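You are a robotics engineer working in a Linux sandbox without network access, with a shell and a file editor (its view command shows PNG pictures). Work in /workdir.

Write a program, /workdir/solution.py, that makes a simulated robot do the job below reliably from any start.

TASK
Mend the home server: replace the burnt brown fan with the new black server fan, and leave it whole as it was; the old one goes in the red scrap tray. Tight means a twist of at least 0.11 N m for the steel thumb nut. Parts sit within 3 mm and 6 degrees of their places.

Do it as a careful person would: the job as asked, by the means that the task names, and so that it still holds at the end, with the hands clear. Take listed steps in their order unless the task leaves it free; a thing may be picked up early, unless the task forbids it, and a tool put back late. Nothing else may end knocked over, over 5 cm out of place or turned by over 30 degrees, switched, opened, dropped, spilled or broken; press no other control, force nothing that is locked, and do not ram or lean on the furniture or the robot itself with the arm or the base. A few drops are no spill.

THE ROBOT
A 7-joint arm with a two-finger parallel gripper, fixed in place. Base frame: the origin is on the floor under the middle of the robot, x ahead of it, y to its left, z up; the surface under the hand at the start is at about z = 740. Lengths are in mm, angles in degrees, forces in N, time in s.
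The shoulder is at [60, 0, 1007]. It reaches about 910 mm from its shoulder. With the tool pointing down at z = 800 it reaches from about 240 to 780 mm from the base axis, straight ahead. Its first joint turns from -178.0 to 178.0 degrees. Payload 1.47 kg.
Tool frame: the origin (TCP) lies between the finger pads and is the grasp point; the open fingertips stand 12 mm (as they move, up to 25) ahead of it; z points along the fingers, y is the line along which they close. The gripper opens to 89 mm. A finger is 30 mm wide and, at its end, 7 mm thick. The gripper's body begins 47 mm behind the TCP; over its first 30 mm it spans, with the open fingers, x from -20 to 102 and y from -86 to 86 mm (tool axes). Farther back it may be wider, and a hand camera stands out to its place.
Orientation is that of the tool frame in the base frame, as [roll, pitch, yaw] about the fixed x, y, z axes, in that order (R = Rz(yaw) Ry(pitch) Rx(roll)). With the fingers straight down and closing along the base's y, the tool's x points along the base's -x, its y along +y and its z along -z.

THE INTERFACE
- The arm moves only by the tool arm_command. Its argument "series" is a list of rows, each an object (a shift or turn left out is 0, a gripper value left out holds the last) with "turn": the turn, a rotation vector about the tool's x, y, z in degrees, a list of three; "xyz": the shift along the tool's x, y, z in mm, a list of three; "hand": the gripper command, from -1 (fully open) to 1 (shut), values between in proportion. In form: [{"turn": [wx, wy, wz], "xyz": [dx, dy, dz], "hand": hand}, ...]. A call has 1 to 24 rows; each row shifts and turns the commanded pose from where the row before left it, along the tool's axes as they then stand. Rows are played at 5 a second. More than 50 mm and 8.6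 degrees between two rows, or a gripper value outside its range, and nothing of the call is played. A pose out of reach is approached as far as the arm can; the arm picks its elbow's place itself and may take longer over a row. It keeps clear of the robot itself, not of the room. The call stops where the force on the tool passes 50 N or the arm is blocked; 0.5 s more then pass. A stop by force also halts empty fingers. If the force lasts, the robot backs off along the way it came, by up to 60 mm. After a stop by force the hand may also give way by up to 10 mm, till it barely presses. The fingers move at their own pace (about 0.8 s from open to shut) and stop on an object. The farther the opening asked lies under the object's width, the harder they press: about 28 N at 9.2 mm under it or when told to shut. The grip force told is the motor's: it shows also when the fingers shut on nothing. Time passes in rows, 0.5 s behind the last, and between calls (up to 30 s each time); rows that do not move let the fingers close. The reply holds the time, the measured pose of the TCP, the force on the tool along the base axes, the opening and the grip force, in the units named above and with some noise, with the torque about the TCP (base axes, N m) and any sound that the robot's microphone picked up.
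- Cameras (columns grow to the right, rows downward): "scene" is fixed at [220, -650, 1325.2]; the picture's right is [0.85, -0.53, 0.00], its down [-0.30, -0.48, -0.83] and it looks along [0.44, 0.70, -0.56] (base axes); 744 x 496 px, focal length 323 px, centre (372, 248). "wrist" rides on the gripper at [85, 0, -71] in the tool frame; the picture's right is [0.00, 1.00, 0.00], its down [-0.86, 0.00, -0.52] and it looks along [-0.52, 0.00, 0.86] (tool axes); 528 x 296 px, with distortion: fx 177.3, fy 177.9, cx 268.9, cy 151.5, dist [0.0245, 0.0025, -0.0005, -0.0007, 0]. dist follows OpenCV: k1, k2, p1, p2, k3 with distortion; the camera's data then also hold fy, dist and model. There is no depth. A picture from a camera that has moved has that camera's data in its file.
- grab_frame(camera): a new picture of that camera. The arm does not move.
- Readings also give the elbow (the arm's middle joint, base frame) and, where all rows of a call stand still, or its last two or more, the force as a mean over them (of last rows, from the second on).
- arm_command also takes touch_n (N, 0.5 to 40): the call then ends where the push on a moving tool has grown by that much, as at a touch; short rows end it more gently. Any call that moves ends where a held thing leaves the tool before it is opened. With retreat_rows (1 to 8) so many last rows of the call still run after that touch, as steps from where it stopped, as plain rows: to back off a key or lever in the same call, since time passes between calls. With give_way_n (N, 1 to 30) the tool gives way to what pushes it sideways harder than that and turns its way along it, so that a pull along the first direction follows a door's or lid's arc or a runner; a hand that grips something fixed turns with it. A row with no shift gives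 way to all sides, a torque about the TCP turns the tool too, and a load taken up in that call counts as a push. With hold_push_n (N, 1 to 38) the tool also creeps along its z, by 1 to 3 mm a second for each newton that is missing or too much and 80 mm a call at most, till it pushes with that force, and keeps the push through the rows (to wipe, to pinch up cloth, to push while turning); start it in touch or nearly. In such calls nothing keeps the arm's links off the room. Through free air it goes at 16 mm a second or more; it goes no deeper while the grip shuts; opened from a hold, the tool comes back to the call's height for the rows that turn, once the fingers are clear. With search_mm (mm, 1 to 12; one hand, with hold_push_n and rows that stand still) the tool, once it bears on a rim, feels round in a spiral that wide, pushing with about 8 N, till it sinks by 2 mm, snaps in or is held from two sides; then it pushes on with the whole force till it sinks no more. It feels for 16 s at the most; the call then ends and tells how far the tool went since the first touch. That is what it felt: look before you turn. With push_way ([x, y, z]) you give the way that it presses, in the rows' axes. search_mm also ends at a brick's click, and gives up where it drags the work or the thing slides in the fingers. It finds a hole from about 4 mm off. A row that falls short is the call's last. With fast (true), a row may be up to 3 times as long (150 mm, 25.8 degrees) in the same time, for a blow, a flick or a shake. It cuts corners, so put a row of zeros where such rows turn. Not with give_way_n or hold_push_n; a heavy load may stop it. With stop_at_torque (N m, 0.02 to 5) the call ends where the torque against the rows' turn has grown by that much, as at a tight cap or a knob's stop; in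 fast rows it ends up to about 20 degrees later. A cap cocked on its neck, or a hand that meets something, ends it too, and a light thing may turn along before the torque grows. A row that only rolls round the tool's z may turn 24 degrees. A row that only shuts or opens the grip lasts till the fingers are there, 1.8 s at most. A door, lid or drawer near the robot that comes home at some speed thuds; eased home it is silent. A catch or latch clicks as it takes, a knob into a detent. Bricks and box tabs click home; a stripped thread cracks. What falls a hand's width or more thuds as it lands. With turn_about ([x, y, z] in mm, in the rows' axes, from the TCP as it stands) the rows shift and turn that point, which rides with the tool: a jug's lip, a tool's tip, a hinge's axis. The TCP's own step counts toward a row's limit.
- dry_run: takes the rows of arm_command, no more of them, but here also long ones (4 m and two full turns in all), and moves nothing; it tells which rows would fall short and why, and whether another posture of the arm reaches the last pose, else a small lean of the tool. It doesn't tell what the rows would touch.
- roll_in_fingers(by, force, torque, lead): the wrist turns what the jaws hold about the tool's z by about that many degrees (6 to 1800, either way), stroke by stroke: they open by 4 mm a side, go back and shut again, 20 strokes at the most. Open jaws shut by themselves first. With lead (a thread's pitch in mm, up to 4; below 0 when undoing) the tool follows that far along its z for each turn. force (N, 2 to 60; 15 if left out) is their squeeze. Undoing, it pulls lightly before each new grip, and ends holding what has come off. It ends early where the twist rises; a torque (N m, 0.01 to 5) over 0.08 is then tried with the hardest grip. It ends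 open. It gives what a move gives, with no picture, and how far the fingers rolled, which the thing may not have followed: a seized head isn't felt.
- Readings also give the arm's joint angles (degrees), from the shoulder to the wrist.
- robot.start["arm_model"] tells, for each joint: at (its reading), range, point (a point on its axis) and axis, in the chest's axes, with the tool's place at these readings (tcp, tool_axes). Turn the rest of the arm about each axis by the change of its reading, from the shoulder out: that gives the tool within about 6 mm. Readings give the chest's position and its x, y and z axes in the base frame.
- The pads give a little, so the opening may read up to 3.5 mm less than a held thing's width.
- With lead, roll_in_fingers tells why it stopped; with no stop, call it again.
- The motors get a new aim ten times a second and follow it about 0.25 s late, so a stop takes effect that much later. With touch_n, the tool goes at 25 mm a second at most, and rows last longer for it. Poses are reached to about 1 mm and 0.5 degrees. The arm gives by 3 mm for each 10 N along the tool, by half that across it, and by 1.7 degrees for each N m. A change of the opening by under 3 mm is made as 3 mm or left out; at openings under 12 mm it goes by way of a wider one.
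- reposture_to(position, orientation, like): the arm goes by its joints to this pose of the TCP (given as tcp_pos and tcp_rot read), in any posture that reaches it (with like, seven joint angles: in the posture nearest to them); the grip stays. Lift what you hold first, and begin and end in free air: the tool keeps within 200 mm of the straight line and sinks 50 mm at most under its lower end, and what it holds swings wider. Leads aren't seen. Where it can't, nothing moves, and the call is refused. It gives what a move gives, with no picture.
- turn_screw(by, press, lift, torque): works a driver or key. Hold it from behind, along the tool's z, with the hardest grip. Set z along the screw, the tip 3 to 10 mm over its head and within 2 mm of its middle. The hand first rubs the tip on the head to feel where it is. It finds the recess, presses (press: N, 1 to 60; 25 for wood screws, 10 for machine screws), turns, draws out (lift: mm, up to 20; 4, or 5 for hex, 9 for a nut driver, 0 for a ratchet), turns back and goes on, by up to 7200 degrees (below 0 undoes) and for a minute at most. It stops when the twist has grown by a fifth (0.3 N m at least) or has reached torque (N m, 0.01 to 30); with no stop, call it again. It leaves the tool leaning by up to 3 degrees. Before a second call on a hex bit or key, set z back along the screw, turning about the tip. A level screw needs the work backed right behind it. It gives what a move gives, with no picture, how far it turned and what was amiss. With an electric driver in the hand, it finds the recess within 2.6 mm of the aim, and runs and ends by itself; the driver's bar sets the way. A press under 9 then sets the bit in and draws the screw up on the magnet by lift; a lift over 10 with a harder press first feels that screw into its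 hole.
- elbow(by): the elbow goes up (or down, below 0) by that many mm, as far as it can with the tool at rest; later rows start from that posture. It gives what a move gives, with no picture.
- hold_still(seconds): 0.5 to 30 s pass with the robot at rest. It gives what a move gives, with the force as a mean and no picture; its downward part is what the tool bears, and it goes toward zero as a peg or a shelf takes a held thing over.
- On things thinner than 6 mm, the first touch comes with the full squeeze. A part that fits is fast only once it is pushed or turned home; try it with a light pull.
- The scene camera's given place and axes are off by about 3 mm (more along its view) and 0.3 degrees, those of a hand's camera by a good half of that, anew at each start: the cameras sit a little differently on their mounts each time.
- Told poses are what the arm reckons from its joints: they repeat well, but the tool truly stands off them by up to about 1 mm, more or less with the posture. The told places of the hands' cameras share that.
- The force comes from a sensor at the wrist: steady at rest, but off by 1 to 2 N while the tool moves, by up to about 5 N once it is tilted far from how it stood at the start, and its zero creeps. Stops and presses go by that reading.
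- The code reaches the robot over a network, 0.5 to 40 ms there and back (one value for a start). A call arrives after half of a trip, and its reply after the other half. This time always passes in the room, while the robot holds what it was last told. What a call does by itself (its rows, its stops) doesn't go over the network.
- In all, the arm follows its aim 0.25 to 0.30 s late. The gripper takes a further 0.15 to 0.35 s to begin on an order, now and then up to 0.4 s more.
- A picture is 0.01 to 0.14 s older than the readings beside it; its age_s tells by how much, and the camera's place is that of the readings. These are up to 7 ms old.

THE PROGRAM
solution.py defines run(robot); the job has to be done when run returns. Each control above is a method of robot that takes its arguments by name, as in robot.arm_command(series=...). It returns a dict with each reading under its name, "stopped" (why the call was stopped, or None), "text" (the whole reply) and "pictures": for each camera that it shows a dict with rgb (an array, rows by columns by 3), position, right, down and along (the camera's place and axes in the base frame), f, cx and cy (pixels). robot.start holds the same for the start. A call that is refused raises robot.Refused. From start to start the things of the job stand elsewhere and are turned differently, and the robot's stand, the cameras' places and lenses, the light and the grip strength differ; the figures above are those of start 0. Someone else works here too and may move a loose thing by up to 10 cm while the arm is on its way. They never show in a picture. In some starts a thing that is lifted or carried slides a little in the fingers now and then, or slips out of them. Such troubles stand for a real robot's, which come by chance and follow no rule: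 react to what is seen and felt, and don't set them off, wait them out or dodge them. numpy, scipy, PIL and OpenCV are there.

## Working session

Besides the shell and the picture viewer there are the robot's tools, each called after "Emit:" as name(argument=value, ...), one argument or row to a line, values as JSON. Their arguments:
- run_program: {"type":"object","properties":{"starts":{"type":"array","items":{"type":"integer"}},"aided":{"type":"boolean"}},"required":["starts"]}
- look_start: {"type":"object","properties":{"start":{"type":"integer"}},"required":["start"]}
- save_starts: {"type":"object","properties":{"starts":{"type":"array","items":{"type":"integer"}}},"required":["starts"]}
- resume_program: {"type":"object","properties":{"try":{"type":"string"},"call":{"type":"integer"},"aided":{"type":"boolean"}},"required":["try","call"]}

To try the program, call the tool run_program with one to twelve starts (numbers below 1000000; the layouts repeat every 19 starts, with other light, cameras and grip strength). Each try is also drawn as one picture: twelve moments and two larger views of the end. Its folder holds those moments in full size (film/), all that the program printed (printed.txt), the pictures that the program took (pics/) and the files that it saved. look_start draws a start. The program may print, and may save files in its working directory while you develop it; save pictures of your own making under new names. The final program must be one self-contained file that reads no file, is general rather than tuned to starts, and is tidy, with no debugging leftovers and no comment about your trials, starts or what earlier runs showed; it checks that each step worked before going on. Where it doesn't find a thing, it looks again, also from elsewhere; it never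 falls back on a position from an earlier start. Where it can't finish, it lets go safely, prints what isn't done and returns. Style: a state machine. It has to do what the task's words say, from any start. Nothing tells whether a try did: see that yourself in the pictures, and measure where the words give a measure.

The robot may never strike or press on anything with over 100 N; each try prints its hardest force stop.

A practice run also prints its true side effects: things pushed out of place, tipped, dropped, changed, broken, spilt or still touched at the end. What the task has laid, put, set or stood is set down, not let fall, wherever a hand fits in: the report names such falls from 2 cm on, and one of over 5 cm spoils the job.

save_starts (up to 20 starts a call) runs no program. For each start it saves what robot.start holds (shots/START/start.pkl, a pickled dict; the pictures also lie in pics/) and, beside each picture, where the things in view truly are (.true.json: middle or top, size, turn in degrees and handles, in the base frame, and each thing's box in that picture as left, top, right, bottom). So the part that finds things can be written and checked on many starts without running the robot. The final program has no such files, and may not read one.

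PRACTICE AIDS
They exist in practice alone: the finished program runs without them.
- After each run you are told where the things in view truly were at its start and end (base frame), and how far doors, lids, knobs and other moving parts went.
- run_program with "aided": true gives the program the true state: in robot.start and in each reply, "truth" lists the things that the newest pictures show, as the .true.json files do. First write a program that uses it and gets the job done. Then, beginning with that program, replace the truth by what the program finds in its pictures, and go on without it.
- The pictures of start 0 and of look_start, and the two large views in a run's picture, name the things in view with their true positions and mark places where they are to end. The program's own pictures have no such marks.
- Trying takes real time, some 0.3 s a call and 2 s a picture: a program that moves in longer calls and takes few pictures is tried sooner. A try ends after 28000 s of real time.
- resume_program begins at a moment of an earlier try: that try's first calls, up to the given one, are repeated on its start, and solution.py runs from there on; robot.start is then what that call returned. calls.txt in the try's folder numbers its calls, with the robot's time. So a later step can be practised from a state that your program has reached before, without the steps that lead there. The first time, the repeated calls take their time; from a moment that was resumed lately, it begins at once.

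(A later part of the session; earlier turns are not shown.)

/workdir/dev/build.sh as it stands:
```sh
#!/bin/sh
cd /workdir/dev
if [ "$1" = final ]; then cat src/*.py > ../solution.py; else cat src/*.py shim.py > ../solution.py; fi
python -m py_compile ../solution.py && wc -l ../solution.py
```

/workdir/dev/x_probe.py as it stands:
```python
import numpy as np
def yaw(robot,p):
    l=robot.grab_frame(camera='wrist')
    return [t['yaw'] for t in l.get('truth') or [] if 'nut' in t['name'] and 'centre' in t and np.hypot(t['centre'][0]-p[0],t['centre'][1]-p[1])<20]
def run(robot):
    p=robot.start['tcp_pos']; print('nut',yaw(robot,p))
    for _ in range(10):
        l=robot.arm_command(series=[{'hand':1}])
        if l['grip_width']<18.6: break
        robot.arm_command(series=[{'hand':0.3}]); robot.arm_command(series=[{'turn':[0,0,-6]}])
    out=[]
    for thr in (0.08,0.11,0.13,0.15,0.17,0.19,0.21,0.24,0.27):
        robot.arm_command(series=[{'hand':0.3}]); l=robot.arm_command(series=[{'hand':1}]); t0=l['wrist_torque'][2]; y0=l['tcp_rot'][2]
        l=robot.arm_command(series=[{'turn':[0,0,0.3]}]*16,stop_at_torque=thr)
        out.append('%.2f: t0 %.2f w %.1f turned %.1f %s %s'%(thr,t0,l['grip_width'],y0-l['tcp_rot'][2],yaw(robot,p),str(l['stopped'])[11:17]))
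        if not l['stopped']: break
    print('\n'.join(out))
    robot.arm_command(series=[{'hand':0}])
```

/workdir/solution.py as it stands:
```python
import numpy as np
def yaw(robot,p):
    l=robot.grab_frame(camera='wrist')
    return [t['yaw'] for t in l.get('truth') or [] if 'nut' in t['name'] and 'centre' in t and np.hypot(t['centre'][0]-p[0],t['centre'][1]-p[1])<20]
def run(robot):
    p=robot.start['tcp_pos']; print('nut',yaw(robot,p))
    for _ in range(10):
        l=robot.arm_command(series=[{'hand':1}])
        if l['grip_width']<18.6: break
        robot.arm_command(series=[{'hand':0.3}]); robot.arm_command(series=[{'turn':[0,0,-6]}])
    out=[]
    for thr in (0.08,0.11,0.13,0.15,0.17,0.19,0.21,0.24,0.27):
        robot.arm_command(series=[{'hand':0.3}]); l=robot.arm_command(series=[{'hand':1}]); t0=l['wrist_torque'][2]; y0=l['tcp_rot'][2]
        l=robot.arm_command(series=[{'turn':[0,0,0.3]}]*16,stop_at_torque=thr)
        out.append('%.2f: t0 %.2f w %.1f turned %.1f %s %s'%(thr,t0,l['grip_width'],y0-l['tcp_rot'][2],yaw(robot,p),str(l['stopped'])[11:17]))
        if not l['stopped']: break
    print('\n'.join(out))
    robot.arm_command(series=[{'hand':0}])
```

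```bash
cd /workdir && cat dev/src/d_table.py dev/src/d_tumble.py
```

```text
# ---------------------------------------------------------------- the table

def case_gap(server, points):
    return server.moved(0, CASE_OFFSET).gap(points, CASE_SIZE)


def commonest(colours):
    """The colour that most of the samples share, whatever their shade."""
    colours = colours[::len(colours) // 1000 + 1] + 1
    hues = colours / colours.sum(axis=1, keepdims=True)
    alike = np.linalg.norm(hues[:, None] - hues, axis=2) < 0.02
    return np.median(colours[alike[alike.sum(axis=1).argmax()]], axis=0)


def opened(mask, size):
    return cv2.morphologyEx(mask.astype(np.uint8), cv2.MORPH_OPEN,
                            cv2.getStructuringElement(cv2.MORPH_ELLIPSE, (size, size)))


def hull(cells, shape):
    mask = np.zeros(shape, np.uint8)
    return cv2.fillConvexPoly(mask, cv2.convexHull(np.round(cells).astype(np.int32)), 1) > 0


class Table:
    """A map of the table round the server: where it is bare, and where something tall may stand.

    All that lies beside and behind the bare table counts as tall; only the side towards the robot is open."""
    STEP = 3.0

    def __init__(self, views, server, z, shoulder):
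        self.z, self.server, self.views = z, server, views
        self.plans = [Plan(view, Frame(server.origin), z, 600, self.STEP) for view in views]
        self.xy = self.plans[0].xy
        gap = case_gap(server, self.xy)
        beside = (gap > 30) & (gap < 110) & (np.abs(server.local(self.xy)[..., 1]) < 90)
        self.colour = commonest(np.concatenate([plan.rgb[beside & plan.seen & (redness(plan.rgb) < 0.2)]
                                                for plan in self.plans]))
        bare = np.any([self.shows_bare(plan) for plan in self.plans], axis=0) & (gap > 3)
        _, labels, stats, _ = cv2.connectedComponentsWithStats(opened(bare, 3))
        self.bare = (labels > 0) & (stats[labels, cv2.CC_STAT_AREA] * self.STEP ** 2 > 8000)
        cells = np.argwhere(self.bare)[:, ::-1]
        self.top = hull(cells, bare.shape)
        robot = Frame(shoulder, server.yaw).corners((600, 0))
        front = hull(np.vstack([cells, self.cells(robot)]), bare.shape) & ~self.top
        red = np.any([redness(plan.rgb) > 0.5 for plan in self.plans], axis=0) & self.top
        covered = opened(~self.bare & ~front & ~red & (gap > 20), 5)
        _, labels = cv2.connectedComponents(covered)
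        self.tall = np.isin(labels, labels[opened(covered, 25) > 0])
        self.headroom, self.inland = self.room(~self.tall), self.room(self.top)

    def shows_bare(self, plan):
        smooth = cv2.GaussianBlur(plan.rgb, (0, 0), 1.0) + 1
        light = smooth.sum(axis=2)
        hue = self.colour / self.colour.sum()
        tolerance = np.clip(0.45 * np.linalg.norm(hue - 1 / 3), 0.02, 0.045)
        same = np.linalg.norm(smooth / light[..., None] - hue, axis=2) < tolerance
        return plan.seen & same & (light > 0.4 * self.colour.sum())

    def darkness(self, rgb):
        return np.clip((0.55 - brightness(rgb) / self.colour.mean()) / 0.15, 0, 1)

    def room(self, free):
        return np.minimum(cv2.distanceTransform(free.astype(np.uint8), cv2.DIST_L2, 5), len(free)) * self.STEP

    def cells(self, points):
        return self.plans[0].frame.local(points) / self.STEP + self.plans[0].middle

    def read(self, image, points):
        return look_up(image, self.cells(points))

    def brushes(self, points):
        """How many of the points come close to something tall."""
        return int(np.sum((self.read(self.headroom, points) < 10) & (points[..., 2] < self.z + TALL + 40)))

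    def patches(self, paint, size):
        """Middles of the patches of some paint that lie on the table outside the server, likeliest first."""
        found = []
        where = self.top & ~self.tall & (case_gap(self.server, self.xy) > 5)
        for plan in self.plans:
            bare = self.shows_bare(plan)
            around = plan.ring_mean(bare | (redness(plan.rgb) > 0.5), size + 10, size + 25)
            painted = paint(plan.rgb) * (where & plan.seen & ~bare)
            score = plan.ring_mean(painted, -1, size / 2) * np.minimum(around, 0.6)
            for _ in range(4):
                column, row, top = peak(score)
                if top > 0.1:
                    found.append((top, plan.point(column, row)))
                score[distance_map(plan, column, row) < size + 20] = 0
        places = []
        for _, point in sorted(found, key=lambda entry: -entry[0]):
            if all(distance(point, other) > 45 for other in places):
                places.append(point)
        return places


def look_up(image, cells):
    cells = np.clip(np.round(cells).astype(int), 0, np.subtract(image.shape[::-1], 1))
    return image[cells[..., 1], cells[..., 0]]


def hand_outline(opening):
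    """Points on the outside of the fingers, the gripper, its camera and the wrist, in the tool's axes."""
    pad, tip = opening / 2, finger_tip(opening)
    half = [(x, y, tip - back) for x in np.linspace(-0.5, 0.5, 7) * FINGER_WIDTH
            for back in (0, 5, 10, 15, 21, 28, 38, 46, 54, 62)
            for y in (pad, pad + np.interp(back, (0, 22, 38, 62), (7, 10, 24, 44)))]
    half += [(x, y, -47) for x in range(-20, 103, 10) for y in np.linspace(0, 50 if x > 20 else pad + 46, 7)]
    half += [(*(towards(angle) * (45, 66)), z) for z in range(-67, -180, -11) for angle in range(0, 181, 12)]
    half += [(*(125 * towards(angle)), -250) for angle in range(0, 181, 30)]
    return np.concatenate([half, np.multiply(half, (1, -1, 1))])


class Relief:
    """The heights of all that is known to stand on the table; blocks are (frame, size, height)."""
    FINE = 2

    def __init__(self, table, blocks):
        self.z, self.step = table.z, table.STEP / self.FINE
        self.corner = table.xy[0, 0]
        self.heights = TALL * np.kron(table.tall, np.ones((self.FINE, self.FINE))).astype(np.float32)
        for frame, size, height in sorted(blocks, key=lambda block: block[2]):
            cells = (frame.corners(np.add(size, 1)) - self.corner) / self.step
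            cv2.fillConvexPoly(self.heights, np.round(cells).astype(np.int32), float(height))

    def height(self, points):
        return look_up(self.heights, (points[..., :2] - self.corner) / self.step)

    def clearance(self, points):
        """How high the lowest of some points stays over what is under it."""
        return np.min(points[..., 2] - self.z - self.height(points), axis=-1)

    def veil(self, plan):
        """The level at which each line of sight of a plan meets something."""
        veil = np.zeros(plan.grey.shape, np.float32)
        for height in np.arange(3, 63, 3):
            shrink = (plan.camera[2] - self.z - height) / (plan.camera[2] - plan.z)
            veil[self.height(plan.camera[:2] + (plan.xy - plan.camera[:2]) * shrink) >= height] = height
        return self.z + veil


# ---------------------------------------------------------------- parts that have fallen

@dataclass
class Skin:
    """Points all over a part, counted from its middle, each with its outward normal and the area it stands for."""
    points: np.ndarray
    normals: np.ndarray
    areas: np.ndarray
    polished: bool = False

    @classmethod
    def of_blocks(cls, *blocks):
        rows = []
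        for size, level in blocks:
            for axis, normal in enumerate(np.eye(3)):
                counts = [1 if other == axis else int(np.ceil(size[other] / 5)) for other in range(3)]
                grid = np.stack(np.meshgrid(*[(np.arange(n) + 0.5) / n - 0.5 for n in counts]), -1).reshape(-1, 3)
                area = np.prod(size) / size[axis] / len(grid)
                rows += [((point + side * normal / 2) * size + level * UP, side * normal, area)
                         for point in grid for side in (-1, 1)]
        return cls(*map(np.array, zip(*rows)))

    @classmethod
    def of_turned_steel(cls, profile):
        """The profile is a chain of (radius, level) from the top down."""
        spokes = [np.array([at(towards(angle), 0), UP]) for angle in range(0, 360, 12)]
        rows = []
        for start, run in zip(profile, np.diff(profile, axis=0)):
            length = np.linalg.norm(run)
            count = int(np.ceil(length / 2))
            for point in start + np.outer(np.arange(count) + 0.5, run) / count:
                area = 2 * np.pi * point[0] * length / count / len(spokes)
                rows += [(point @ spoke, (-run[1], run[0]) @ spoke / length, area) for spoke in spokes]
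        return cls(*map(np.array, zip(*rows)), polished=True)

    def shown(self, turns, rays):
        """For many turns of the part, the area that each point shows along the rays to a camera.

        Polished steel shows only where it mirrors the room above; elsewhere it looks like the table."""
        rays = rays / np.linalg.norm(rays, axis=1, keepdims=True)
        facing = np.einsum('pj,pjk->pk', rays, turns) @ self.normals.T
        shown = np.maximum(facing, 0) * self.areas
        if self.polished:
            mirrored = 2 * facing * (turns[:, 2] @ self.normals.T) - rays[:, 2:]
            shown *= np.clip(0.5 + mirrored / 0.4, 0, 1)
        return shown


@dataclass
class Body:
    """A part's middle and its own axes, however it lies."""
    centre: np.ndarray
    axes: np.ndarray

    def points(self, skin):
        return self.centre + skin.points @ self.axes.T

    def resting(self, skin, floor):
        return Body(self.centre + (floor - self.points(skin)[:, 2].min()) * UP, self.axes)


def changed(plan, earlier):
    """Where a plan differs from an earlier one of the same place by more than light and a small shift explain."""
    now, before = (cv2.GaussianBlur(each.rgb, (0, 0), 0.7) for each in (plan, earlier))
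    both = plan.seen & earlier.seen
    before *= np.median((plan.grey[both] + 1) / (earlier.grey[both] + 1))
    near = np.ones((3, 3), np.uint8)
    excess = np.maximum(now - cv2.dilate(before, near), cv2.erode(before, near) - now).max(axis=2)
    return np.clip(excess / (0.1 * brightness(before) + 5) - 1, 0, 1) * both


class Sight:
    """What one plan says for (1) and against (-1) a part showing at each of its places."""

    def __init__(self, plan, painted, foreign, veil):
        self.plan, self.veil = plan, veil
        self.evidence = (foreign * painted - (1 - foreign) * (1 - 0.85 * painted)) * plan.seen

    def read(self, points, blur=0.0):
        evidence = cv2.GaussianBlur(self.evidence, (0, 0), blur / self.plan.step) if blur else self.evidence
        return self.plan.read(evidence, points) * (points[..., 2] > self.plan.read(self.veil, points) - 5)


def agreement(sights, skin, centres, turns, scale=1.0):
    """For many poses of a part: the evidence within its outlines in all sights, and the area of those outlines."""
    points = centres[:, None] + scale * skin.points @ turns.transpose(0, 2, 1)
    evidence = area = 0
    for sight in sights:
        shown = skin.shown(turns, sight.plan.camera - centres) * scale ** 2
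        evidence, area = evidence + (sight.read(points) * shown).sum(axis=1), area + shown.sum(axis=1)
    return evidence, area


def fit_body(sights, skin, start):
    """The pose near a point in which a part's outlines best cover the evidence, by climbing from many guesses."""
    random = np.random.default_rng(0)
    extent = skin.points.max(axis=0)
    lever = np.sqrt(extent @ extent - extent ** 2)
    turns = Rotation.random(1500, random).as_matrix()
    centres = start + random.normal(0, 2, (1500, 3))
    best = np.argsort(-agreement(sights, skin, centres, turns)[0])[:20]
    centres, turns = centres[best], turns[best]
    for stride in np.geomspace(6, 0.4, 30):
        steps = random.normal(0, stride, (20, 16, 6)) * (random.random((20, 16, 6)) < 0.5)
        steps[:, 0] = 0
        steps = steps.reshape(-1, 6)
        centres, turns = np.repeat(centres, 16, axis=0), np.repeat(turns, 16, axis=0)
        centres += np.einsum('pjk,pk->pj', turns, steps[:, :3] * np.maximum(extent / 25, 0.6))
        turns = turns @ Rotation.from_rotvec(steps[:, 3:] / lever).as_matrix()
        scores = agreement(sights, skin, centres, turns)[0].reshape(20, 16)
        best = np.arange(20) * 16 + scores.argmax(axis=1)
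        centres, turns = centres[best], turns[best]
    best = scores.max(axis=1).argmax()
    return Body(centres[best], turns[best])


def find_body(sights, skin, xy, levels):
    """A part in any pose over the given places and levels, alone in its patch of evidence; or None."""
    extent = skin.points.max(axis=0)
    grid = np.stack([np.column_stack([xy, np.full(len(xy), level)]) for level in levels])
    core, around = (np.mean([sight.read(grid, width * extent.min()) for sight in sights], axis=0).ravel()
                    for width in (0.5, 1.5))
    score = core - np.maximum(around, 0) / 2
    grid = grid.reshape(-1, 3)
    for _ in range(4):
        if score.max() < 0.15:
            break
        near = np.linalg.norm(grid - grid[score.argmax()], axis=1) < 2 * extent.max() + 5
        body = fit_body(sights, skin, np.average(grid[near], 0, np.maximum(score[near] - score.max() / 2, 0)))
        (evidence, area), (enlarged, _) = (agreement(sights, skin, body.centre[None], body.axes[None], scale)
                                           for scale in (1, 1.6))
        if evidence > 0.25 * area and enlarged < 1.25 * evidence:
            return body
        score[near] = 0
    return None


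def gleam(sight, centre):
    """How much whiter than its surroundings the thing at a point is, scaled to a norm of one."""
    plan = sight.plan
    white, radius = plan.rgb.min(axis=2), distance_map(plan, *plan.cells(centre))
    ground = np.median(white[(radius > 16) & (radius < 24)])
    image = np.maximum(white - ground, 0) * (radius < 20) * (sight.evidence > 0)
    image = np.minimum(image, np.median(image[radius < 7]) + 1)
    return (image / (np.linalg.norm(image) + 1)).astype(np.float32)


def likely_gleam(plan, body, skin):
    """How a polished body would gleam in a plan, round its middle."""
    offsets = plan.cells(body.points(skin)) - plan.cells(body.centre)
    columns, rows = np.exp(-(offsets.T[..., None] - np.arange(-18, 19)) ** 2 / 2)
    image = np.minimum(rows.T * skin.shown(body.axes[None], plan.camera - body.centre[None]) @ columns, 3.5)
    return image / np.linalg.norm(image)


def nut_at_rest(sights, skin, body, floor):
    """The nut upright, upside down or on its side, whichever gleams most like the body; None if that is no nut.

    `floor` is the level of what it lies on, or None where that is not known."""
    gleams, fits = [(sight.plan, gleam(sight, body.centre)) for sight in sights], []
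    for angles in [(0, 0), (0, 180), *product(range(0, 360, 10), [90])]:
        rest = Body(body.centre, Rotation.from_euler('ZY', angles, degrees=True).as_matrix())
        if floor is None:
            centres = rest.centre + np.mgrid[-4:5, -4:5, -6:7].reshape(3, -1).T
        else:
            centres = rest.resting(skin, floor).centre + np.mgrid[-12:13, -12:13, 0:1].reshape(3, -1).T / 2
        scores = np.vstack([plan.read(cv2.filter2D(image, -1, likely_gleam(plan, rest, skin)), centres[None])
                            for plan, image in gleams])
        best = scores.sum(axis=0).argmax()
        fits.append((scores[:, best], Body(centres[best], rest.axes)))
    scores, body = max(fits, key=lambda fit: fit[0].sum())
    return body if floor is None or np.sum(scores > 0.77) > 1 else None


def fan_at_rest(skin, body, floor):
    """The fan set flat on the floor, if it lies nearly so."""
    lowest = np.abs(body.axes[2]).argmax()
    levelling = Rotation.align_vectors(UP * np.sign(body.axes[2, lowest]), body.axes[:, lowest])[0]
    flat = Body(body.centre, levelling.as_matrix() @ body.axes).resting(skin, floor)
    return flat if levelling.magnitude() < np.radians(12) and abs(flat.centre[2] - body.centre[2]) < 6 else body


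def arrow_up(sights, body):
    """The fan's body with its third axis through the face that bears the arrow, or else through the least seen one."""
    along = np.linspace(-9, 9, 7)[:, None] * body.axes[:, 1]
    faces = []
    for turn in (0, 90, 180, 270):
        axes = body.axes @ Rotation.from_euler('y', turn, degrees=True).as_matrix()
        middle = body.centre + FAN_HEIGHT / 2 * axes[:, 2]
        stripes = middle + np.arange(-14, 15, 2)[:, None, None] * axes[:, 0] + along
        shown = [(sight.plan.camera - middle) @ axes[:, 2] / np.linalg.norm(sight.plan.camera - middle)
                 for sight in sights]
        contrasts = []
        for sight, share in zip(sights, shown):
            if share > 0.25 and sight.plan.read(sight.plan.seen, stripes).min() > 0.9:
                shades = sight.plan.read(sight.plan.grey, stripes).mean(axis=1) + 10
                contrasts.append(shades.max() / np.median(shades))
        faces.append((np.mean(contrasts) if contrasts else 1.8 - 0.2 * max(shown), axes))
    return Body(body.centre, max(faces, key=lambda face: face[0])[1])
```

```bash
cd /workdir && for d in runs/028_*; do echo "$d nut-None $(grep -c 'find_nut = None' $d/log.txt) fan-None $(grep -c 'find_fan = None' $d/log.txt) bar-None $(grep -c 'find_bar = None' $d/log.txt) tray-None $(grep -c 'find_tray = None' $d/log.txt) $(grep '> calibrate' $d/log.txt | tail -1 | sed -E 's/.*,([0-9.]+)\)$/misfit \1/') like-min $(grep '> like' $d/log.txt | sed -E 's/.*,([-0-9.]+)\)$/\1/' | sort -n | head -2 | tr '\n' ' ') bars $(grep '> find_clamped' $d/log.txt | tail -2 | sed -E 's/.*= \(\(F\([^)]*\),([0-9.]+).*/\1/' | tr '\n' ' ')"; done
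```

```text
runs/028_start134 nut-None 2 fan-None 0 bar-None 0 tray-None 0 misfit 0.06 like-min 0.60 0.65  bars 0.92 0.92 
runs/028_start139 nut-None 2 fan-None 0 bar-None 0 tray-None 0 misfit 0.06 like-min 0.59 0.64  bars 0.94 0.93 
runs/028_start145 nut-None 2 fan-None 0 bar-None 0 tray-None 0 misfit 0.10 like-min 0.56 0.63  bars 0.92 0.92 
runs/028_start171 nut-None 2 fan-None 0 bar-None 0 tray-None 0 misfit 0.10 like-min 0.59 0.66  bars 0.91 0.92 
runs/028_start175 nut-None 2 fan-None 5 bar-None 0 tray-None 0 misfit 0.11 like-min 0.59 0.65  bars 0.91 0.92 
runs/028_start177 nut-None 2 fan-None 2 bar-None 0 tray-None 0 misfit 0.12 like-min 0.56 0.61  bars 0.94 0.94 
runs/028_start178 nut-None 2 fan-None 0 bar-None 0 tray-None 0 misfit 0.09 like-min 0.57 0.61  bars 0.92 0.93 
runs/028_start185 nut-None 2 fan-None 5 bar-None 0 tray-None 0 misfit 0.14 like-min 0.60 0.67  bars 0.92 0.93 
runs/028_start186 nut-None 2 fan-None 1 bar-None 0 tray-None 0 misfit 0.06 like-min 0.57 0.64  bars 0.92 0.92 
runs/028_start192 nut-None 2 fan-None 5 bar-None 0 tray-None 0 misfit 0.13 like-min 0.57 0.63  bars 0.93 0.93 
runs/028_start196 nut-None 2 fan-None 1 bar-None 0 tray-None 0 misfit 0.11 like-min 0.57 0.61  bars 0.93 0.93 
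runs/028_start198 nut-None 2 fan-None 0 bar-None 0 tray-None 0 misfit 0.13 like-min 0.58 0.63  bars 0.92 0.94 
```

```bash
cd /workdir && for s in 175 192 177 186; do echo "-- $s"; awk '/^== /{st=$2" "$3" "$4} /find_fan = None/{print st}' runs/028_start$s/log.txt | uniq -c; done; grep -E "^== " runs/028_start175/log.txt | head -8; python dev/names.py; sh dev/build.sh final; grep -nE "open\(|pickle|imwrite|truth|start[0-9]|TODO|debug" solution.py
```

```text
-- 175
      5 search_map new fan
-- 192
      5 search_map new fan
-- 177
      2 fetch new fan
-- 186
      1 fetch new fan
== find_server None call 0 t 0
== calibrate None call 5 t 14.7
== search_map new fan call 35 t 56.6
== memorise new fan call 35 t 56.6
== undo_nut left nut call 46 t 77.3
== park left nut call 103 t 183.8
== undo_nut right nut call 109 t 194.3
== park right nut call 167 t 298.7
unused: []
self attrs missing: set()
long lines: 0
2021 ../solution.py
```

Emit:
run_program(
  starts=[1000,1001,1002,1003,1004,1005,1006,1007,1008,1009,1010,1011],
)

```text
start 1000: the program ran to its end; ended at 710 s after 418 calls; force stops 0; side effects: none; picture: runs/031_start1000/film.png
truly, at the start (base frame, mm): open home server middle [431.0, 410.0, 770.0], turned -23.0 degrees; black server fan middle [375.0, 411.0, 765.0], turned -23.0 degrees; black server fan middle [652.0, 356.0, 760.0], turned -36.0 degrees; black server fan middle [472.0, 371.0, 765.0], turned -23.0 degrees; blue fan bar middle [423.0, 391.0, 793.0], turned -23.0 degrees; steel thumb nut middle [340.0, 426.0, 794.0], turned -23.0 degrees; steel thumb nut middle [507.0, 357.0, 794.0], turned -23.0 degrees; burnt brown fan middle [423.0, 391.0, 765.0], turned -23.0 degrees; red scrap tray top [264.0,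 584.0, 744.0], turned -38.0 degrees
truly, at the end (base frame, mm): open home server middle [431.0, 410.0, 770.0], turned -23.0 degrees; black server fan middle [375.0, 411.0, 765.0], turned -23.0 degrees; black server fan middle [423.0, 391.0, 765.0], turned -23.0 degrees; black server fan middle [471.0, 371.0, 765.0], turned -23.0 degrees; blue fan bar middle [422.0, 391.0, 793.0], turned -23.0 degrees; steel thumb nut middle [340.0, 426.0, 794.0], turned -87.0 degrees; steel thumb nut middle [506.0, 356.0, 794.0], turned -4.0 degrees; burnt brown fan middle [264.0, 585.0, 764.0], turned -38.0 degrees; red scrap tray top [264.0, 584.0, 744.0], turned -38.0 degrees; server leaflet middle [635.0, 572.0, 883.0], turned -39.0 degrees; red scrap tray middle [264.0, 584.0, 754.0], turned -38.0 degrees
Done: the new fan is in, the bar is clamped, and the burnt fan is in the tray.

start 1001: the program ran to its end; ended at 700 s after 415 calls; force stops 0; side effects: none; picture: runs/031_start1001/film.png
truly, at the start (base frame, mm): open home server middle [574.0, 154.0, 770.0], turned -41.0 degrees; black server fan middle [521.0, 172.0, 765.0], turned -41.0 degrees; black server fan middle [682.0, -8.0, 760.0], turned 85.0 degrees; black server fan middle [600.0, 104.0, 765.0], turned -41.0 degrees; blue fan bar middle [560.0, 138.0, 793.0], turned -41.0 degrees; steel thumb nut middle [493.0, 197.0, 794.0], turned -41.0 degrees; steel thumb nut middle [628.0, 79.0, 794.0], turned -41.0 degrees; burnt brown fan middle [560.0, 138.0, 765.0], turned -41.0 degrees; red scrap tray top [403.0, 417.0, 744.0], turned -52.0 degrees
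truly, at the end (base frame, mm): open home server middle [573.0, 154.0, 770.0], turned -41.0 degrees; black server fan middle [521.0, 172.0, 765.0], turned -41.0 degrees; black server fan middle [560.0, 138.0, 765.0], turned -41.0 degrees; black server fan middle [599.0, 104.0, 765.0], turned -41.0 degrees; blue fan bar middle [559.0, 138.0, 793.0], turned -42.0 degrees; steel thumb nut middle [492.0, 197.0, 794.0], turned -67.0 degrees; steel thumb nut middle [628.0, 79.0, 794.0], turned -9.0 degrees; burnt brown fan middle [402.0, 417.0, 764.0], turned -53.0 degrees; red scrap tray top [403.0, 417.0, 744.0], turned -52.0 degrees; server leaflet middle [757.0, 311.0, 883.0], turned -49.0 degrees
Done: the new fan is in, the bar is clamped, and the burnt fan is in the tray.

start 1002: the program ran to its end; ended at 724 s after 419 calls; force stops 0; side effects: none; picture: runs/031_start1002/film.png
truly, at the start (base frame, mm): open home server middle [454.0, 355.0, 770.0], turned -55.0 degrees; black server fan middle [408.0, 386.0, 765.0], turned -55.0 degrees; black server fan middle [596.0, 161.0, 760.0], turned 87.0 degrees; black server fan middle [468.0, 301.0, 765.0], turned -55.0 degrees; blue fan bar middle [438.0, 343.0, 793.0], turned -55.0 degrees; steel thumb nut middle [386.0, 417.0, 794.0], turned -55.0 degrees; steel thumb nut middle [490.0, 270.0, 794.0], turned -55.0 degrees; burnt brown fan middle [438.0, 343.0, 765.0], turned -55.0 degrees; red scrap tray top [242.0, 576.0, 744.0], turned -41.0 degrees; red scrap tray middle [242.0, 576.0, 754.0], turned -41.0 degrees
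truly, at the end (base frame, mm): open home server middle [454.0, 355.0, 770.0], turned -55.0 degrees; black server fan middle [407.0, 385.0, 765.0], turned -55.0 degrees; black server fan middle [438.0, 343.0, 765.0], turned -55.0 degrees; black server fan middle [467.0, 301.0, 765.0], turned -55.0 degrees; blue fan bar middle [437.0, 343.0, 793.0], turned -55.0 degrees; steel thumb nut middle [386.0, 417.0, 794.0], turned -119.0 degrees; steel thumb nut middle [489.0, 270.0, 794.0], turned 131.0 degrees; burnt brown fan middle [242.0, 578.0, 764.0], turned -41.0 degrees; red scrap tray top [242.0, 576.0, 744.0], turned -41.0 degrees; server leaflet middle [511.0, 625.0, 883.0], turned -43.0 degrees
Done: the new fan is in, the bar is clamped, and the burnt fan is in the tray.

start 1003: the program ran to its end; ended at 754 s after 444 calls; force stops 0; side effects: none; picture: runs/031_start1003/film.png
truly, at the start (base frame, mm): open home server middle [616.0, 340.0, 770.0], turned -61.0 degrees; black server fan middle [573.0, 376.0, 765.0], turned -61.0 degrees; black server fan middle [798.0, 228.0, 760.0], turned 36.0 degrees; black server fan middle [623.0, 285.0, 765.0], turned -61.0 degrees; blue fan bar middle [598.0, 330.0, 793.0], turned -61.0 degrees; steel thumb nut middle [555.0, 409.0, 794.0], turned -61.0 degrees; steel thumb nut middle [641.0, 251.0, 794.0], turned -61.0 degrees; burnt brown fan middle [598.0, 330.0, 765.0], turned -61.0 degrees; red scrap tray top [416.0, 548.0, 744.0], turned -45.0 degrees; red scrap tray middle [416.0, 548.0, 754.0], turned -45.0 degrees
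truly, at the end (base frame, mm): open home server middle [616.0, 340.0, 770.0], turned -62.0 degrees; black server fan middle [573.0, 376.0, 765.0], turned -62.0 degrees; black server fan middle [598.0, 330.0, 765.0], turned -62.0 degrees; black server fan middle [622.0, 284.0, 765.0], turned -61.0 degrees; blue fan bar middle [598.0, 330.0, 793.0], turned -62.0 degrees; steel thumb nut middle [555.0, 409.0, 794.0], turned -120.0 degrees; steel thumb nut middle [641.0, 251.0, 794.0], turned -55.0 degrees; burnt brown fan middle [416.0, 549.0, 764.0], turned -45.0 degrees; red scrap tray top [416.0, 548.0, 744.0], turned -45.0 degrees; server leaflet middle [759.0, 525.0, 883.0], turned -45.0 degrees; red scrap tray middle [416.0, 548.0, 754.0], turned -45.0 degrees
Done: the new fan is in, the bar is clamped, and the burnt fan is in the tray.

start 1004: the program ran to its end; ended at 728 s after 426 calls; force stops 0; side effects: none; picture: runs/031_start1004/film.png
truly, at the start (base frame, mm): open home server middle [435.0, 357.0, 770.0], turned -46.0 degrees; black server fan middle [384.0, 380.0, 765.0], turned -46.0 degrees; black server fan middle [637.0, 229.0, 760.0], turned -92.0 degrees; black server fan middle [457.0, 306.0, 765.0], turned -46.0 degrees; blue fan bar middle [420.0, 343.0, 793.0], turned -46.0 degrees; steel thumb nut middle [357.0, 407.0, 794.0], turned -46.0 degrees; steel thumb nut middle [483.0, 278.0, 794.0], turned -46.0 degrees; burnt brown fan middle [420.0, 343.0, 765.0], turned -46.0 degrees; red scrap tray top [247.0, 533.0, 744.0], turned -41.0 degrees
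truly, at the end (base frame, mm): open home server middle [435.0, 357.0, 770.0], turned -46.0 degrees; black server fan middle [384.0, 380.0, 765.0], turned -46.0 degrees; black server fan middle [420.0, 343.0, 765.0], turned -46.0 degrees; black server fan middle [456.0, 305.0, 765.0], turned -46.0 degrees; blue fan bar middle [419.0, 343.0, 793.0], turned -46.0 degrees; steel thumb nut middle [357.0, 407.0, 794.0], turned -107.0 degrees; steel thumb nut middle [483.0, 278.0, 794.0], turned -39.0 degrees; burnt brown fan middle [246.0, 534.0, 764.0], turned -41.0 degrees; red scrap tray top [247.0, 533.0, 744.0], turned -41.0 degrees; server leaflet middle [588.0, 533.0, 883.0], turned -45.0 degrees; red scrap tray middle [247.0, 533.0, 754.0], turned -41.0 degrees
Done: the new fan is in, the bar is clamped, and the burnt fan is in the tray.

start 1005: the program ran to its end; ended at 799 s after 475 calls; force stops 0; side effects: none; picture: runs/031_start1005/film.png
truly, at the start (base frame, mm): open home server middle [382.0, 367.0, 770.0], turned -46.0 degrees; black server fan middle [332.0, 390.0, 765.0], turned -46.0 degrees; black server fan middle [609.0, 331.0, 760.0], turned -60.0 degrees; black server fan middle [404.0, 315.0, 765.0], turned -46.0 degrees; blue fan bar middle [368.0, 352.0, 793.0], turned -46.0 degrees; steel thumb nut middle [305.0, 417.0, 794.0], turned -46.0 degrees; steel thumb nut middle [430.0, 288.0, 794.0], turned -46.0 degrees; burnt brown fan middle [368.0, 353.0, 765.0], turned -46.0 degrees; red scrap tray top [179.0, 521.0, 744.0], turned -32.0 degrees; red scrap tray middle [179.0, 521.0, 754.0], turned -32.0 degrees; server leaflet middle [608.0, 513.0, 883.0], turned -28.0 degrees
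truly, at the end (base frame, mm): open home server middle [382.0, 367.0, 770.0], turned -46.0 degrees; black server fan middle [331.0, 390.0, 765.0], turned -46.0 degrees; black server fan middle [368.0, 353.0, 765.0], turned -46.0 degrees; black server fan middle [403.0, 315.0, 765.0], turned -46.0 degrees; blue fan bar middle [367.0, 353.0, 793.0], turned -47.0 degrees; steel thumb nut middle [305.0, 417.0, 794.0], turned -121.0 degrees; steel thumb nut middle [430.0, 287.0, 794.0], turned -50.0 degrees; burnt brown fan middle [178.0, 521.0, 764.0], turned -31.0 degrees; red scrap tray top [179.0, 521.0, 744.0], turned -32.0 degrees; server leaflet middle [608.0, 513.0, 883.0], turned -28.0 degrees; red scrap tray middle [179.0, 521.0, 754.0], turned -32.0 degrees
fetch: the new fan slipped
Done: the new fan is in, the bar is clamped, and the burnt fan is in the tray.

start 1006: the program ran to its end; ended at 680 s after 410 calls; force stops 0; side effects: none; picture: runs/031_start1006/film.png
truly, at the start (base frame, mm): open home server middle [468.0, 292.0, 770.0], turned -60.0 degrees; black server fan middle [425.0, 326.0, 765.0], turned -60.0 degrees; black server fan middle [588.0, 138.0, 760.0], turned -138.0 degrees; black server fan middle [477.0, 236.0, 765.0], turned -60.0 degrees; blue fan bar middle [451.0, 281.0, 793.0], turned -60.0 degrees; steel thumb nut middle [406.0, 359.0, 794.0], turned -60.0 degrees; steel thumb nut middle [496.0, 203.0, 794.0], turned -60.0 degrees; burnt brown fan middle [451.0, 281.0, 765.0], turned -60.0 degrees; red scrap tray top [222.0, 548.0, 744.0], turned -43.0 degrees; server leaflet middle [586.0, 530.0, 883.0], turned -43.0 degrees; red scrap tray middle [222.0, 548.0, 754.0], turned -43.0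 degrees
truly, at the end (base frame, mm): open home server middle [467.0, 291.0, 770.0], turned -60.0 degrees; black server fan middle [424.0, 326.0, 765.0], turned -60.0 degrees; black server fan middle [450.0, 281.0, 765.0], turned -60.0 degrees; black server fan middle [475.0, 236.0, 765.0], turned -60.0 degrees; blue fan bar middle [449.0, 281.0, 793.0], turned -60.0 degrees; steel thumb nut middle [405.0, 359.0, 794.0], turned -124.0 degrees; steel thumb nut middle [494.0, 203.0, 794.0], turned -71.0 degrees; burnt brown fan middle [222.0, 550.0, 764.0], turned -42.0 degrees; red scrap tray top [222.0, 548.0, 744.0], turned -43.0 degrees; server leaflet middle [586.0, 530.0, 883.0], turned -43.0 degrees
Done: the new fan is in, the bar is clamped, and the burnt fan is in the tray.

start 1007: the program ran to its end; ended at 722 s after 432 calls; force stops 0; side effects: none; picture: runs/031_start1007/film.png
truly, at the start (base frame, mm): open home server middle [478.0, 477.0, 770.0], turned -50.0 degrees; black server fan middle [429.0, 504.0, 765.0], turned -50.0 degrees; black server fan middle [672.0, 375.0, 760.0], turned -120.0 degrees; black server fan middle [495.0, 424.0, 765.0], turned -50.0 degrees; blue fan bar middle [462.0, 464.0, 793.0], turned -50.0 degrees; steel thumb nut middle [404.0, 533.0, 794.0], turned -50.0 degrees; steel thumb nut middle [520.0, 395.0, 794.0], turned -50.0 degrees; burnt brown fan middle [462.0, 464.0, 765.0], turned -50.0 degrees; red scrap tray top [240.0, 676.0, 744.0], turned -34.0 degrees; red scrap tray middle [240.0, 676.0, 754.0], turned -34.0 degrees
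truly, at the end (base frame, mm): open home server middle [477.0, 476.0, 770.0], turned -50.0 degrees; black server fan middle [428.0, 503.0, 765.0], turned -50.0 degrees; black server fan middle [461.0, 464.0, 765.0], turned -50.0 degrees; black server fan middle [495.0, 423.0, 765.0], turned -50.0 degrees; blue fan bar middle [460.0, 463.0, 793.0], turned -50.0 degrees; steel thumb nut middle [404.0, 532.0, 794.0], turned -118.0 degrees; steel thumb nut middle [519.0, 394.0, 794.0], turned -84.0 degrees; burnt brown fan middle [238.0, 677.0, 764.0], turned -35.0 degrees; red scrap tray top [240.0, 676.0, 744.0], turned -34.0 degrees; server leaflet middle [555.0, 711.0, 883.0], turned -32.0 degrees
park: the right nut slipped
Done: the new fan is in, the bar is clamped, and the burnt fan is in the tray.

start 1008: the program ran to its end; ended at 734 s after 433 calls; force stops 0; side effects: none; picture: runs/031_start1008/film.png
truly, at the start (base frame, mm): open home server middle [479.0, 385.0, 770.0], turned -48.0 degrees; black server fan middle [429.0, 410.0, 765.0], turned -48.0 degrees; black server fan middle [654.0, 124.0, 760.0], turned 28.0 degrees; black server fan middle [498.0, 333.0, 765.0], turned -48.0 degrees; blue fan bar middle [463.0, 371.0, 793.0], turned -48.0 degrees; steel thumb nut middle [403.0, 438.0, 794.0], turned -48.0 degrees; steel thumb nut middle [524.0, 304.0, 794.0], turned -48.0 degrees; burnt brown fan middle [463.0, 371.0, 765.0], turned -48.0 degrees; red scrap tray top [334.0, 572.0, 744.0], turned -54.0 degrees
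truly, at the end (base frame, mm): open home server middle [478.0, 385.0, 770.0], turned -48.0 degrees; black server fan middle [428.0, 409.0, 765.0], turned -48.0 degrees; black server fan middle [463.0, 371.0, 765.0], turned -48.0 degrees; black server fan middle [498.0, 332.0, 765.0], turned -48.0 degrees; blue fan bar middle [463.0, 371.0, 793.0], turned -48.0 degrees; steel thumb nut middle [403.0, 438.0, 794.0], turned -111.0 degrees; steel thumb nut middle [523.0, 304.0, 794.0], turned 106.0 degrees; burnt brown fan middle [333.0, 573.0, 764.0], turned -55.0 degrees; red scrap tray top [334.0, 572.0, 744.0], turned -54.0 degrees; server leaflet middle [715.0, 439.0, 883.0], turned -54.0 degrees; red scrap tray middle [334.0, 572.0, 754.0], turned -54.0 degrees
fetch: the fingers did not close on the right nut
Done: the new fan is in, the bar is clamped, and the burnt fan is in the tray.

start 1009: the program ran to its end; ended at 718 s after 415 calls; force stops 0; side effects: none; picture: runs/031_start1009/film.png
truly, at the start (base frame, mm): open home server middle [544.0, 277.0, 770.0], turned -43.0 degrees; black server fan middle [492.0, 298.0, 765.0], turned -43.0 degrees; black server fan middle [726.0, 199.0, 760.0], turned 180.0 degrees; black server fan middle [568.0, 227.0, 765.0], turned -43.0 degrees; blue fan bar middle [530.0, 263.0, 793.0], turned -43.0 degrees; steel thumb nut middle [465.0, 324.0, 794.0], turned -43.0 degrees; steel thumb nut middle [595.0, 201.0, 794.0], turned -43.0 degrees; burnt brown fan middle [530.0, 263.0, 765.0], turned -43.0 degrees; red scrap tray top [315.0, 533.0, 744.0], turned -47.0 degrees; server leaflet middle [596.0, 524.0, 883.0], turned -46.0 degrees; red scrap tray middle [315.0, 533.0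, 754.0], turned -47.0 degrees
truly, at the end (base frame, mm): open home server middle [544.0, 277.0, 770.0], turned -43.0 degrees; black server fan middle [492.0, 298.0, 765.0], turned -43.0 degrees; black server fan middle [529.0, 262.0, 765.0], turned -43.0 degrees; black server fan middle [567.0, 226.0, 765.0], turned -43.0 degrees; blue fan bar middle [529.0, 262.0, 793.0], turned -43.0 degrees; steel thumb nut middle [464.0, 324.0, 794.0], turned -88.0 degrees; steel thumb nut middle [595.0, 201.0, 794.0], turned -27.0 degrees; burnt brown fan middle [314.0, 535.0, 764.0], turned -46.0 degrees; red scrap tray top [315.0, 533.0, 744.0], turned -47.0 degrees; server leaflet middle [596.0, 524.0, 883.0], turned -46.0 degrees
Done: the new fan is in, the bar is clamped, and the burnt fan is in the tray.

start 1010: the program ran to its end; ended at 705 s after 417 calls; force stops 0; side effects: none; picture: runs/031_start1010/film.png
truly, at the start (base frame, mm): open home server middle [416.0, 437.0, 770.0], turned -10.0 degrees; black server fan middle [361.0, 427.0, 765.0], turned -10.0 degrees; black server fan middle [576.0, 253.0, 760.0], turned 168.0 degrees; black server fan middle [463.0, 408.0, 765.0], turned -10.0 degrees; blue fan bar middle [412.0, 417.0, 793.0], turned -10.0 degrees; steel thumb nut middle [323.0, 433.0, 794.0], turned -10.0 degrees; steel thumb nut middle [501.0, 401.0, 794.0], turned -10.0 degrees; burnt brown fan middle [412.0, 417.0, 765.0], turned -10.0 degrees; red scrap tray top [201.0, 574.0, 744.0], turned -31.0 degrees; red scrap tray middle [201.0, 574.0, 754.0], turned -31.0 degrees
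truly, at the end (base frame, mm): open home server middle [415.0, 437.0, 770.0], turned -10.0 degrees; black server fan middle [361.0, 426.0, 765.0], turned -10.0 degrees; black server fan middle [412.0, 417.0, 765.0], turned -11.0 degrees; black server fan middle [463.0, 407.0, 765.0], turned -10.0 degrees; blue fan bar middle [411.0, 417.0, 793.0], turned -11.0 degrees; steel thumb nut middle [323.0, 433.0, 794.0], turned -50.0 degrees; steel thumb nut middle [500.0, 401.0, 794.0], turned 10.0 degrees; burnt brown fan middle [201.0, 575.0, 764.0], turned -31.0 degrees; red scrap tray top [201.0, 574.0, 744.0], turned -31.0 degrees; server leaflet middle [567.0, 623.0, 883.0], turned -31.0 degrees; red scrap tray middle [201.0, 574.0, 754.0], turned -31.0 degrees
Done: the new fan is in, the bar is clamped, and the burnt fan is in the tray.

start 1011: the program ran to its end; ended at 703 s after 412 calls; force stops 0; side effects: none; picture: runs/031_start1011/film.png
truly, at the start (base frame, mm): open home server middle [519.0, 370.0, 770.0], turned -23.0 degrees; black server fan middle [463.0, 371.0, 765.0], turned -23.0 degrees; black server fan middle [641.0, 195.0, 760.0], turned 157.0 degrees; black server fan middle [559.0, 331.0, 765.0], turned -23.0 degrees; blue fan bar middle [511.0, 351.0, 793.0], turned -23.0 degrees; steel thumb nut middle [428.0, 386.0, 794.0], turned -23.0 degrees; steel thumb nut middle [594.0, 316.0, 794.0], turned -23.0 degrees; burnt brown fan middle [511.0, 351.0, 765.0], turned -23.0 degrees; red scrap tray top [356.0, 555.0, 744.0], turned -44.0 degrees; red scrap tray middle [356.0, 555.0, 754.0], turned -44.0 degrees; server leaflet middle [641.0, 602.0, 883.0], turned -45.0 degrees
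truly, at the end (base frame, mm): open home server middle [518.0, 369.0, 770.0], turned -23.0 degrees; black server fan middle [462.0, 370.0, 765.0], turned -23.0 degrees; black server fan middle [511.0, 351.0, 765.0], turned -23.0 degrees; black server fan middle [558.0, 330.0, 765.0], turned -23.0 degrees; blue fan bar middle [510.0, 350.0, 793.0], turned -23.0 degrees; steel thumb nut middle [427.0, 386.0, 794.0], turned -71.0 degrees; steel thumb nut middle [593.0, 316.0, 794.0], turned -6.0 degrees; burnt brown fan middle [356.0, 557.0, 764.0], turned -45.0 degrees; red scrap tray top [356.0, 555.0, 744.0], turned -44.0 degrees; server leaflet middle [641.0, 602.0, 883.0], turned -45.0 degrees; red scrap tray middle [356.0, 555.0, 754.0], turned -44.0 degrees
Done: the new fan is in, the bar is clamped, and the burnt fan is in the tray.
```

View /workdir/runs/031_start1005/film.png

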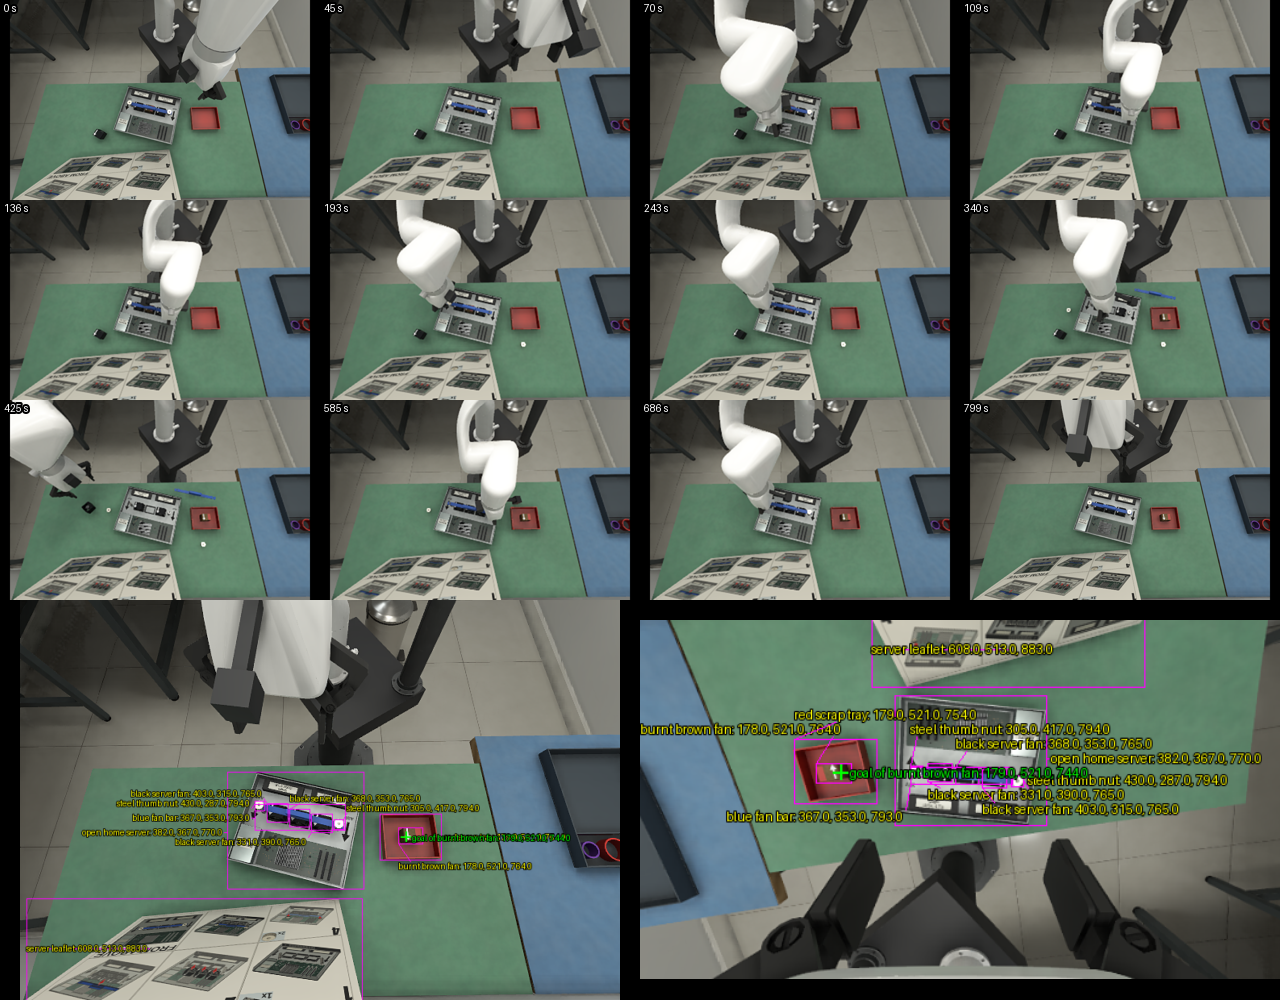

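View /workdir/runs/031_start1007/film.png

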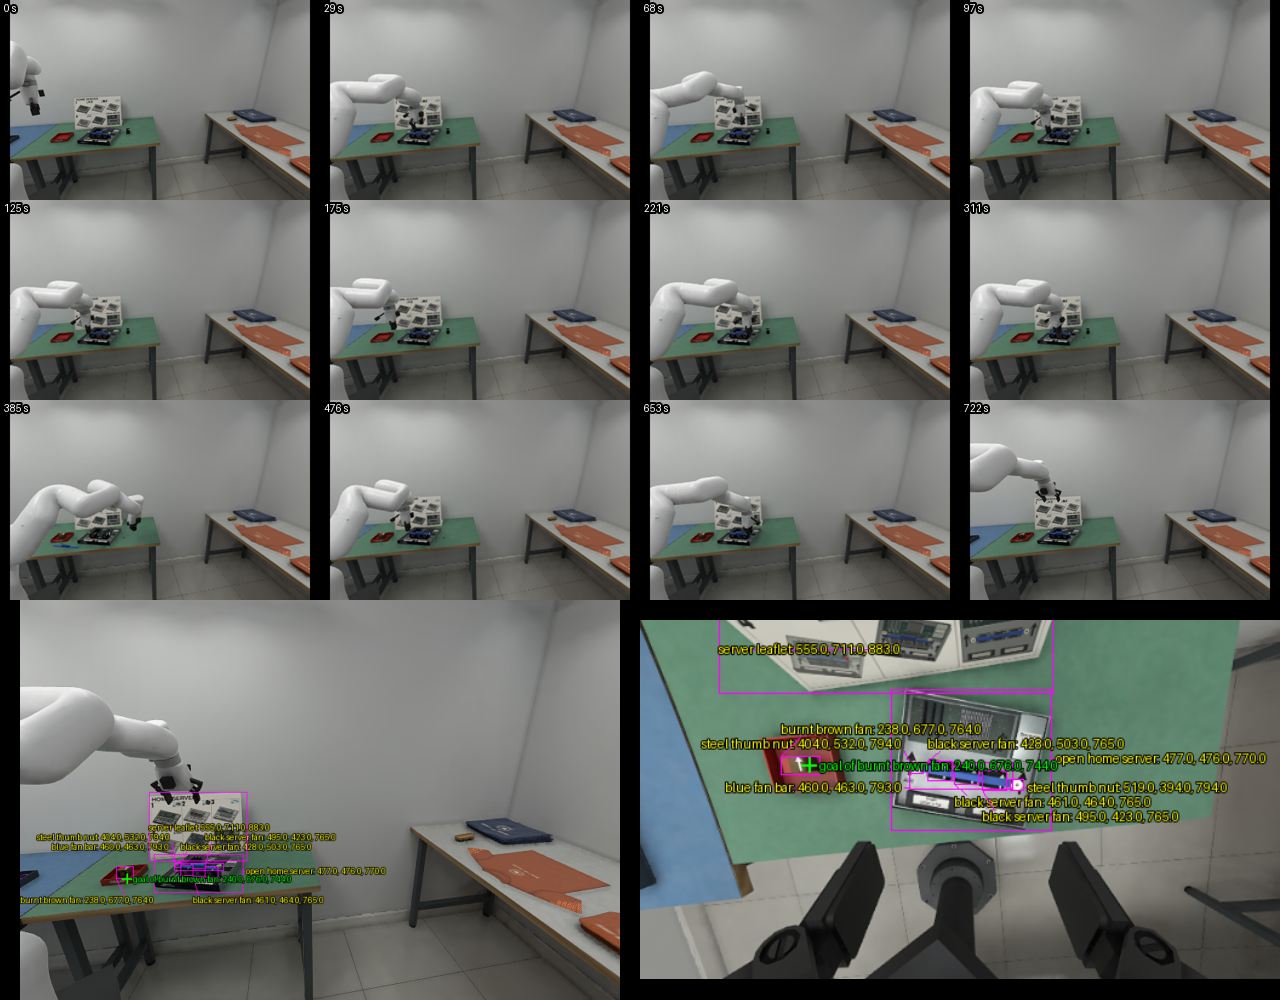

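```bash
cd /workdir; cp solution.py dev/final_v1.py; ls runs/031_start1008 | head; tail -25 runs/031_start1008/calls.txt | cut -c1-260; cat runs/031_start1007/printed.txt
```

```text
calls.txt
film
film.png
pics
printed.txt
solution.py
409 683.0 s arm_command
410 685.4 s arm_command
411 686.5 s arm_command
412 688.9 s arm_command
413 690.3 s arm_command
414 692.6 s arm_command
415 693.8 s arm_command
416 696.2 s arm_command
417 697.4 s arm_command
418 700.7 s arm_command
419 701.8 s arm_command
420 703.0 s arm_command
421 704.4 s arm_command
422 710.5 s arm_command
423 711.6 s arm_command
424 713.0 s arm_command
425 720.5 s arm_command
426 721.7 s arm_command
427 722.9 s arm_command
428 723.8 s arm_command
429 726.9 s arm_command
430 727.8 s arm_command
431 730.6 s arm_command
432 730.6 s grab_frame
433 733.9 s arm_command
park: the right nut slipped
Done: the new fan is in, the bar is clamped, and the burnt fan is in the tray.
```

```bash
cd /workdir && sed -i 's/<18.6: break/<18.95: break/' dev/x_probe.py && cp dev/x_probe.py solution.py
```

```text
(no output)
```

Emit:
resume_program(
  try="031_start1008",
  call=426,
  aided=true,
)

```text
start 1008: the program ran to its end; ended at 760 s after 39 calls; force stops 0; side effects: none; picture: runs/032_start1008/film.png
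truly, at the start (base frame, mm): open home server middle [479.0, 385.0, 770.0], turned -48.0 degrees; black server fan middle [429.0, 410.0, 765.0], turned -48.0 degrees; black server fan middle [654.0, 124.0, 760.0], turned 28.0 degrees; black server fan middle [498.0, 333.0, 765.0], turned -48.0 degrees; blue fan bar middle [463.0, 371.0, 793.0], turned -48.0 degrees; steel thumb nut middle [403.0, 438.0, 794.0], turned -48.0 degrees; steel thumb nut middle [524.0, 304.0, 794.0], turned -48.0 degrees; burnt brown fan middle [463.0, 371.0, 765.0], turned -48.0 degrees; red scrap tray top [334.0, 572.0, 744.0], turned -54.0 degrees
truly, at the end (base frame, mm): open home server middle [478.0, 385.0, 770.0], turned -48.0 degrees; black server fan middle [428.0, 409.0, 765.0], turned -48.0 degrees; black server fan middle [463.0, 371.0, 765.0], turned -48.0 degrees; black server fan middle [498.0, 332.0, 765.0], turned -48.0 degrees; blue fan bar middle [463.0, 371.0, 793.0], turned -48.0 degrees; steel thumb nut middle [403.0, 438.0, 794.0], turned -111.0 degrees; steel thumb nut middle [523.0, 304.0, 794.0], turned 105.0 degrees; burnt brown fan middle [333.0, 573.0, 764.0], turned -55.0 degrees; red scrap tray top [334.0, 572.0, 744.0], turned -54.0 degrees; server leaflet middle [715.0, 439.0, 883.0], turned -54.0 degrees; red scrap tray middle [334.0, 572.0, 754.0], turned -54.0 degrees
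nut [106.0]
0.08: t0 0.00 w 18.4 turned 0.0 [106.0] row 3:
0.11: t0 0.01 w 18.4 turned 0.2 [106.0] row 3:
0.13: t0 0.01 w 18.4 turned 0.2 [106.0] row 4:
0.15: t0 0.00 w 18.4 turned 0.1 [106.0] row 3:
0.17: t0 -0.03 w 18.4 turned 0.1 [106.0] row 4:
0.19: t0 0.01 w 18.4 turned 0.5 [106.0] row 4:
0.21: t0 0.03 w 18.4 turned 0.2 [106.0] row 4:
0.24: t0 -0.04 w 18.8 turned 1.4 [105.0] row 8:
0.27: t0 0.04 w 18.8 turned 0.5 [105.0] row 4:
```

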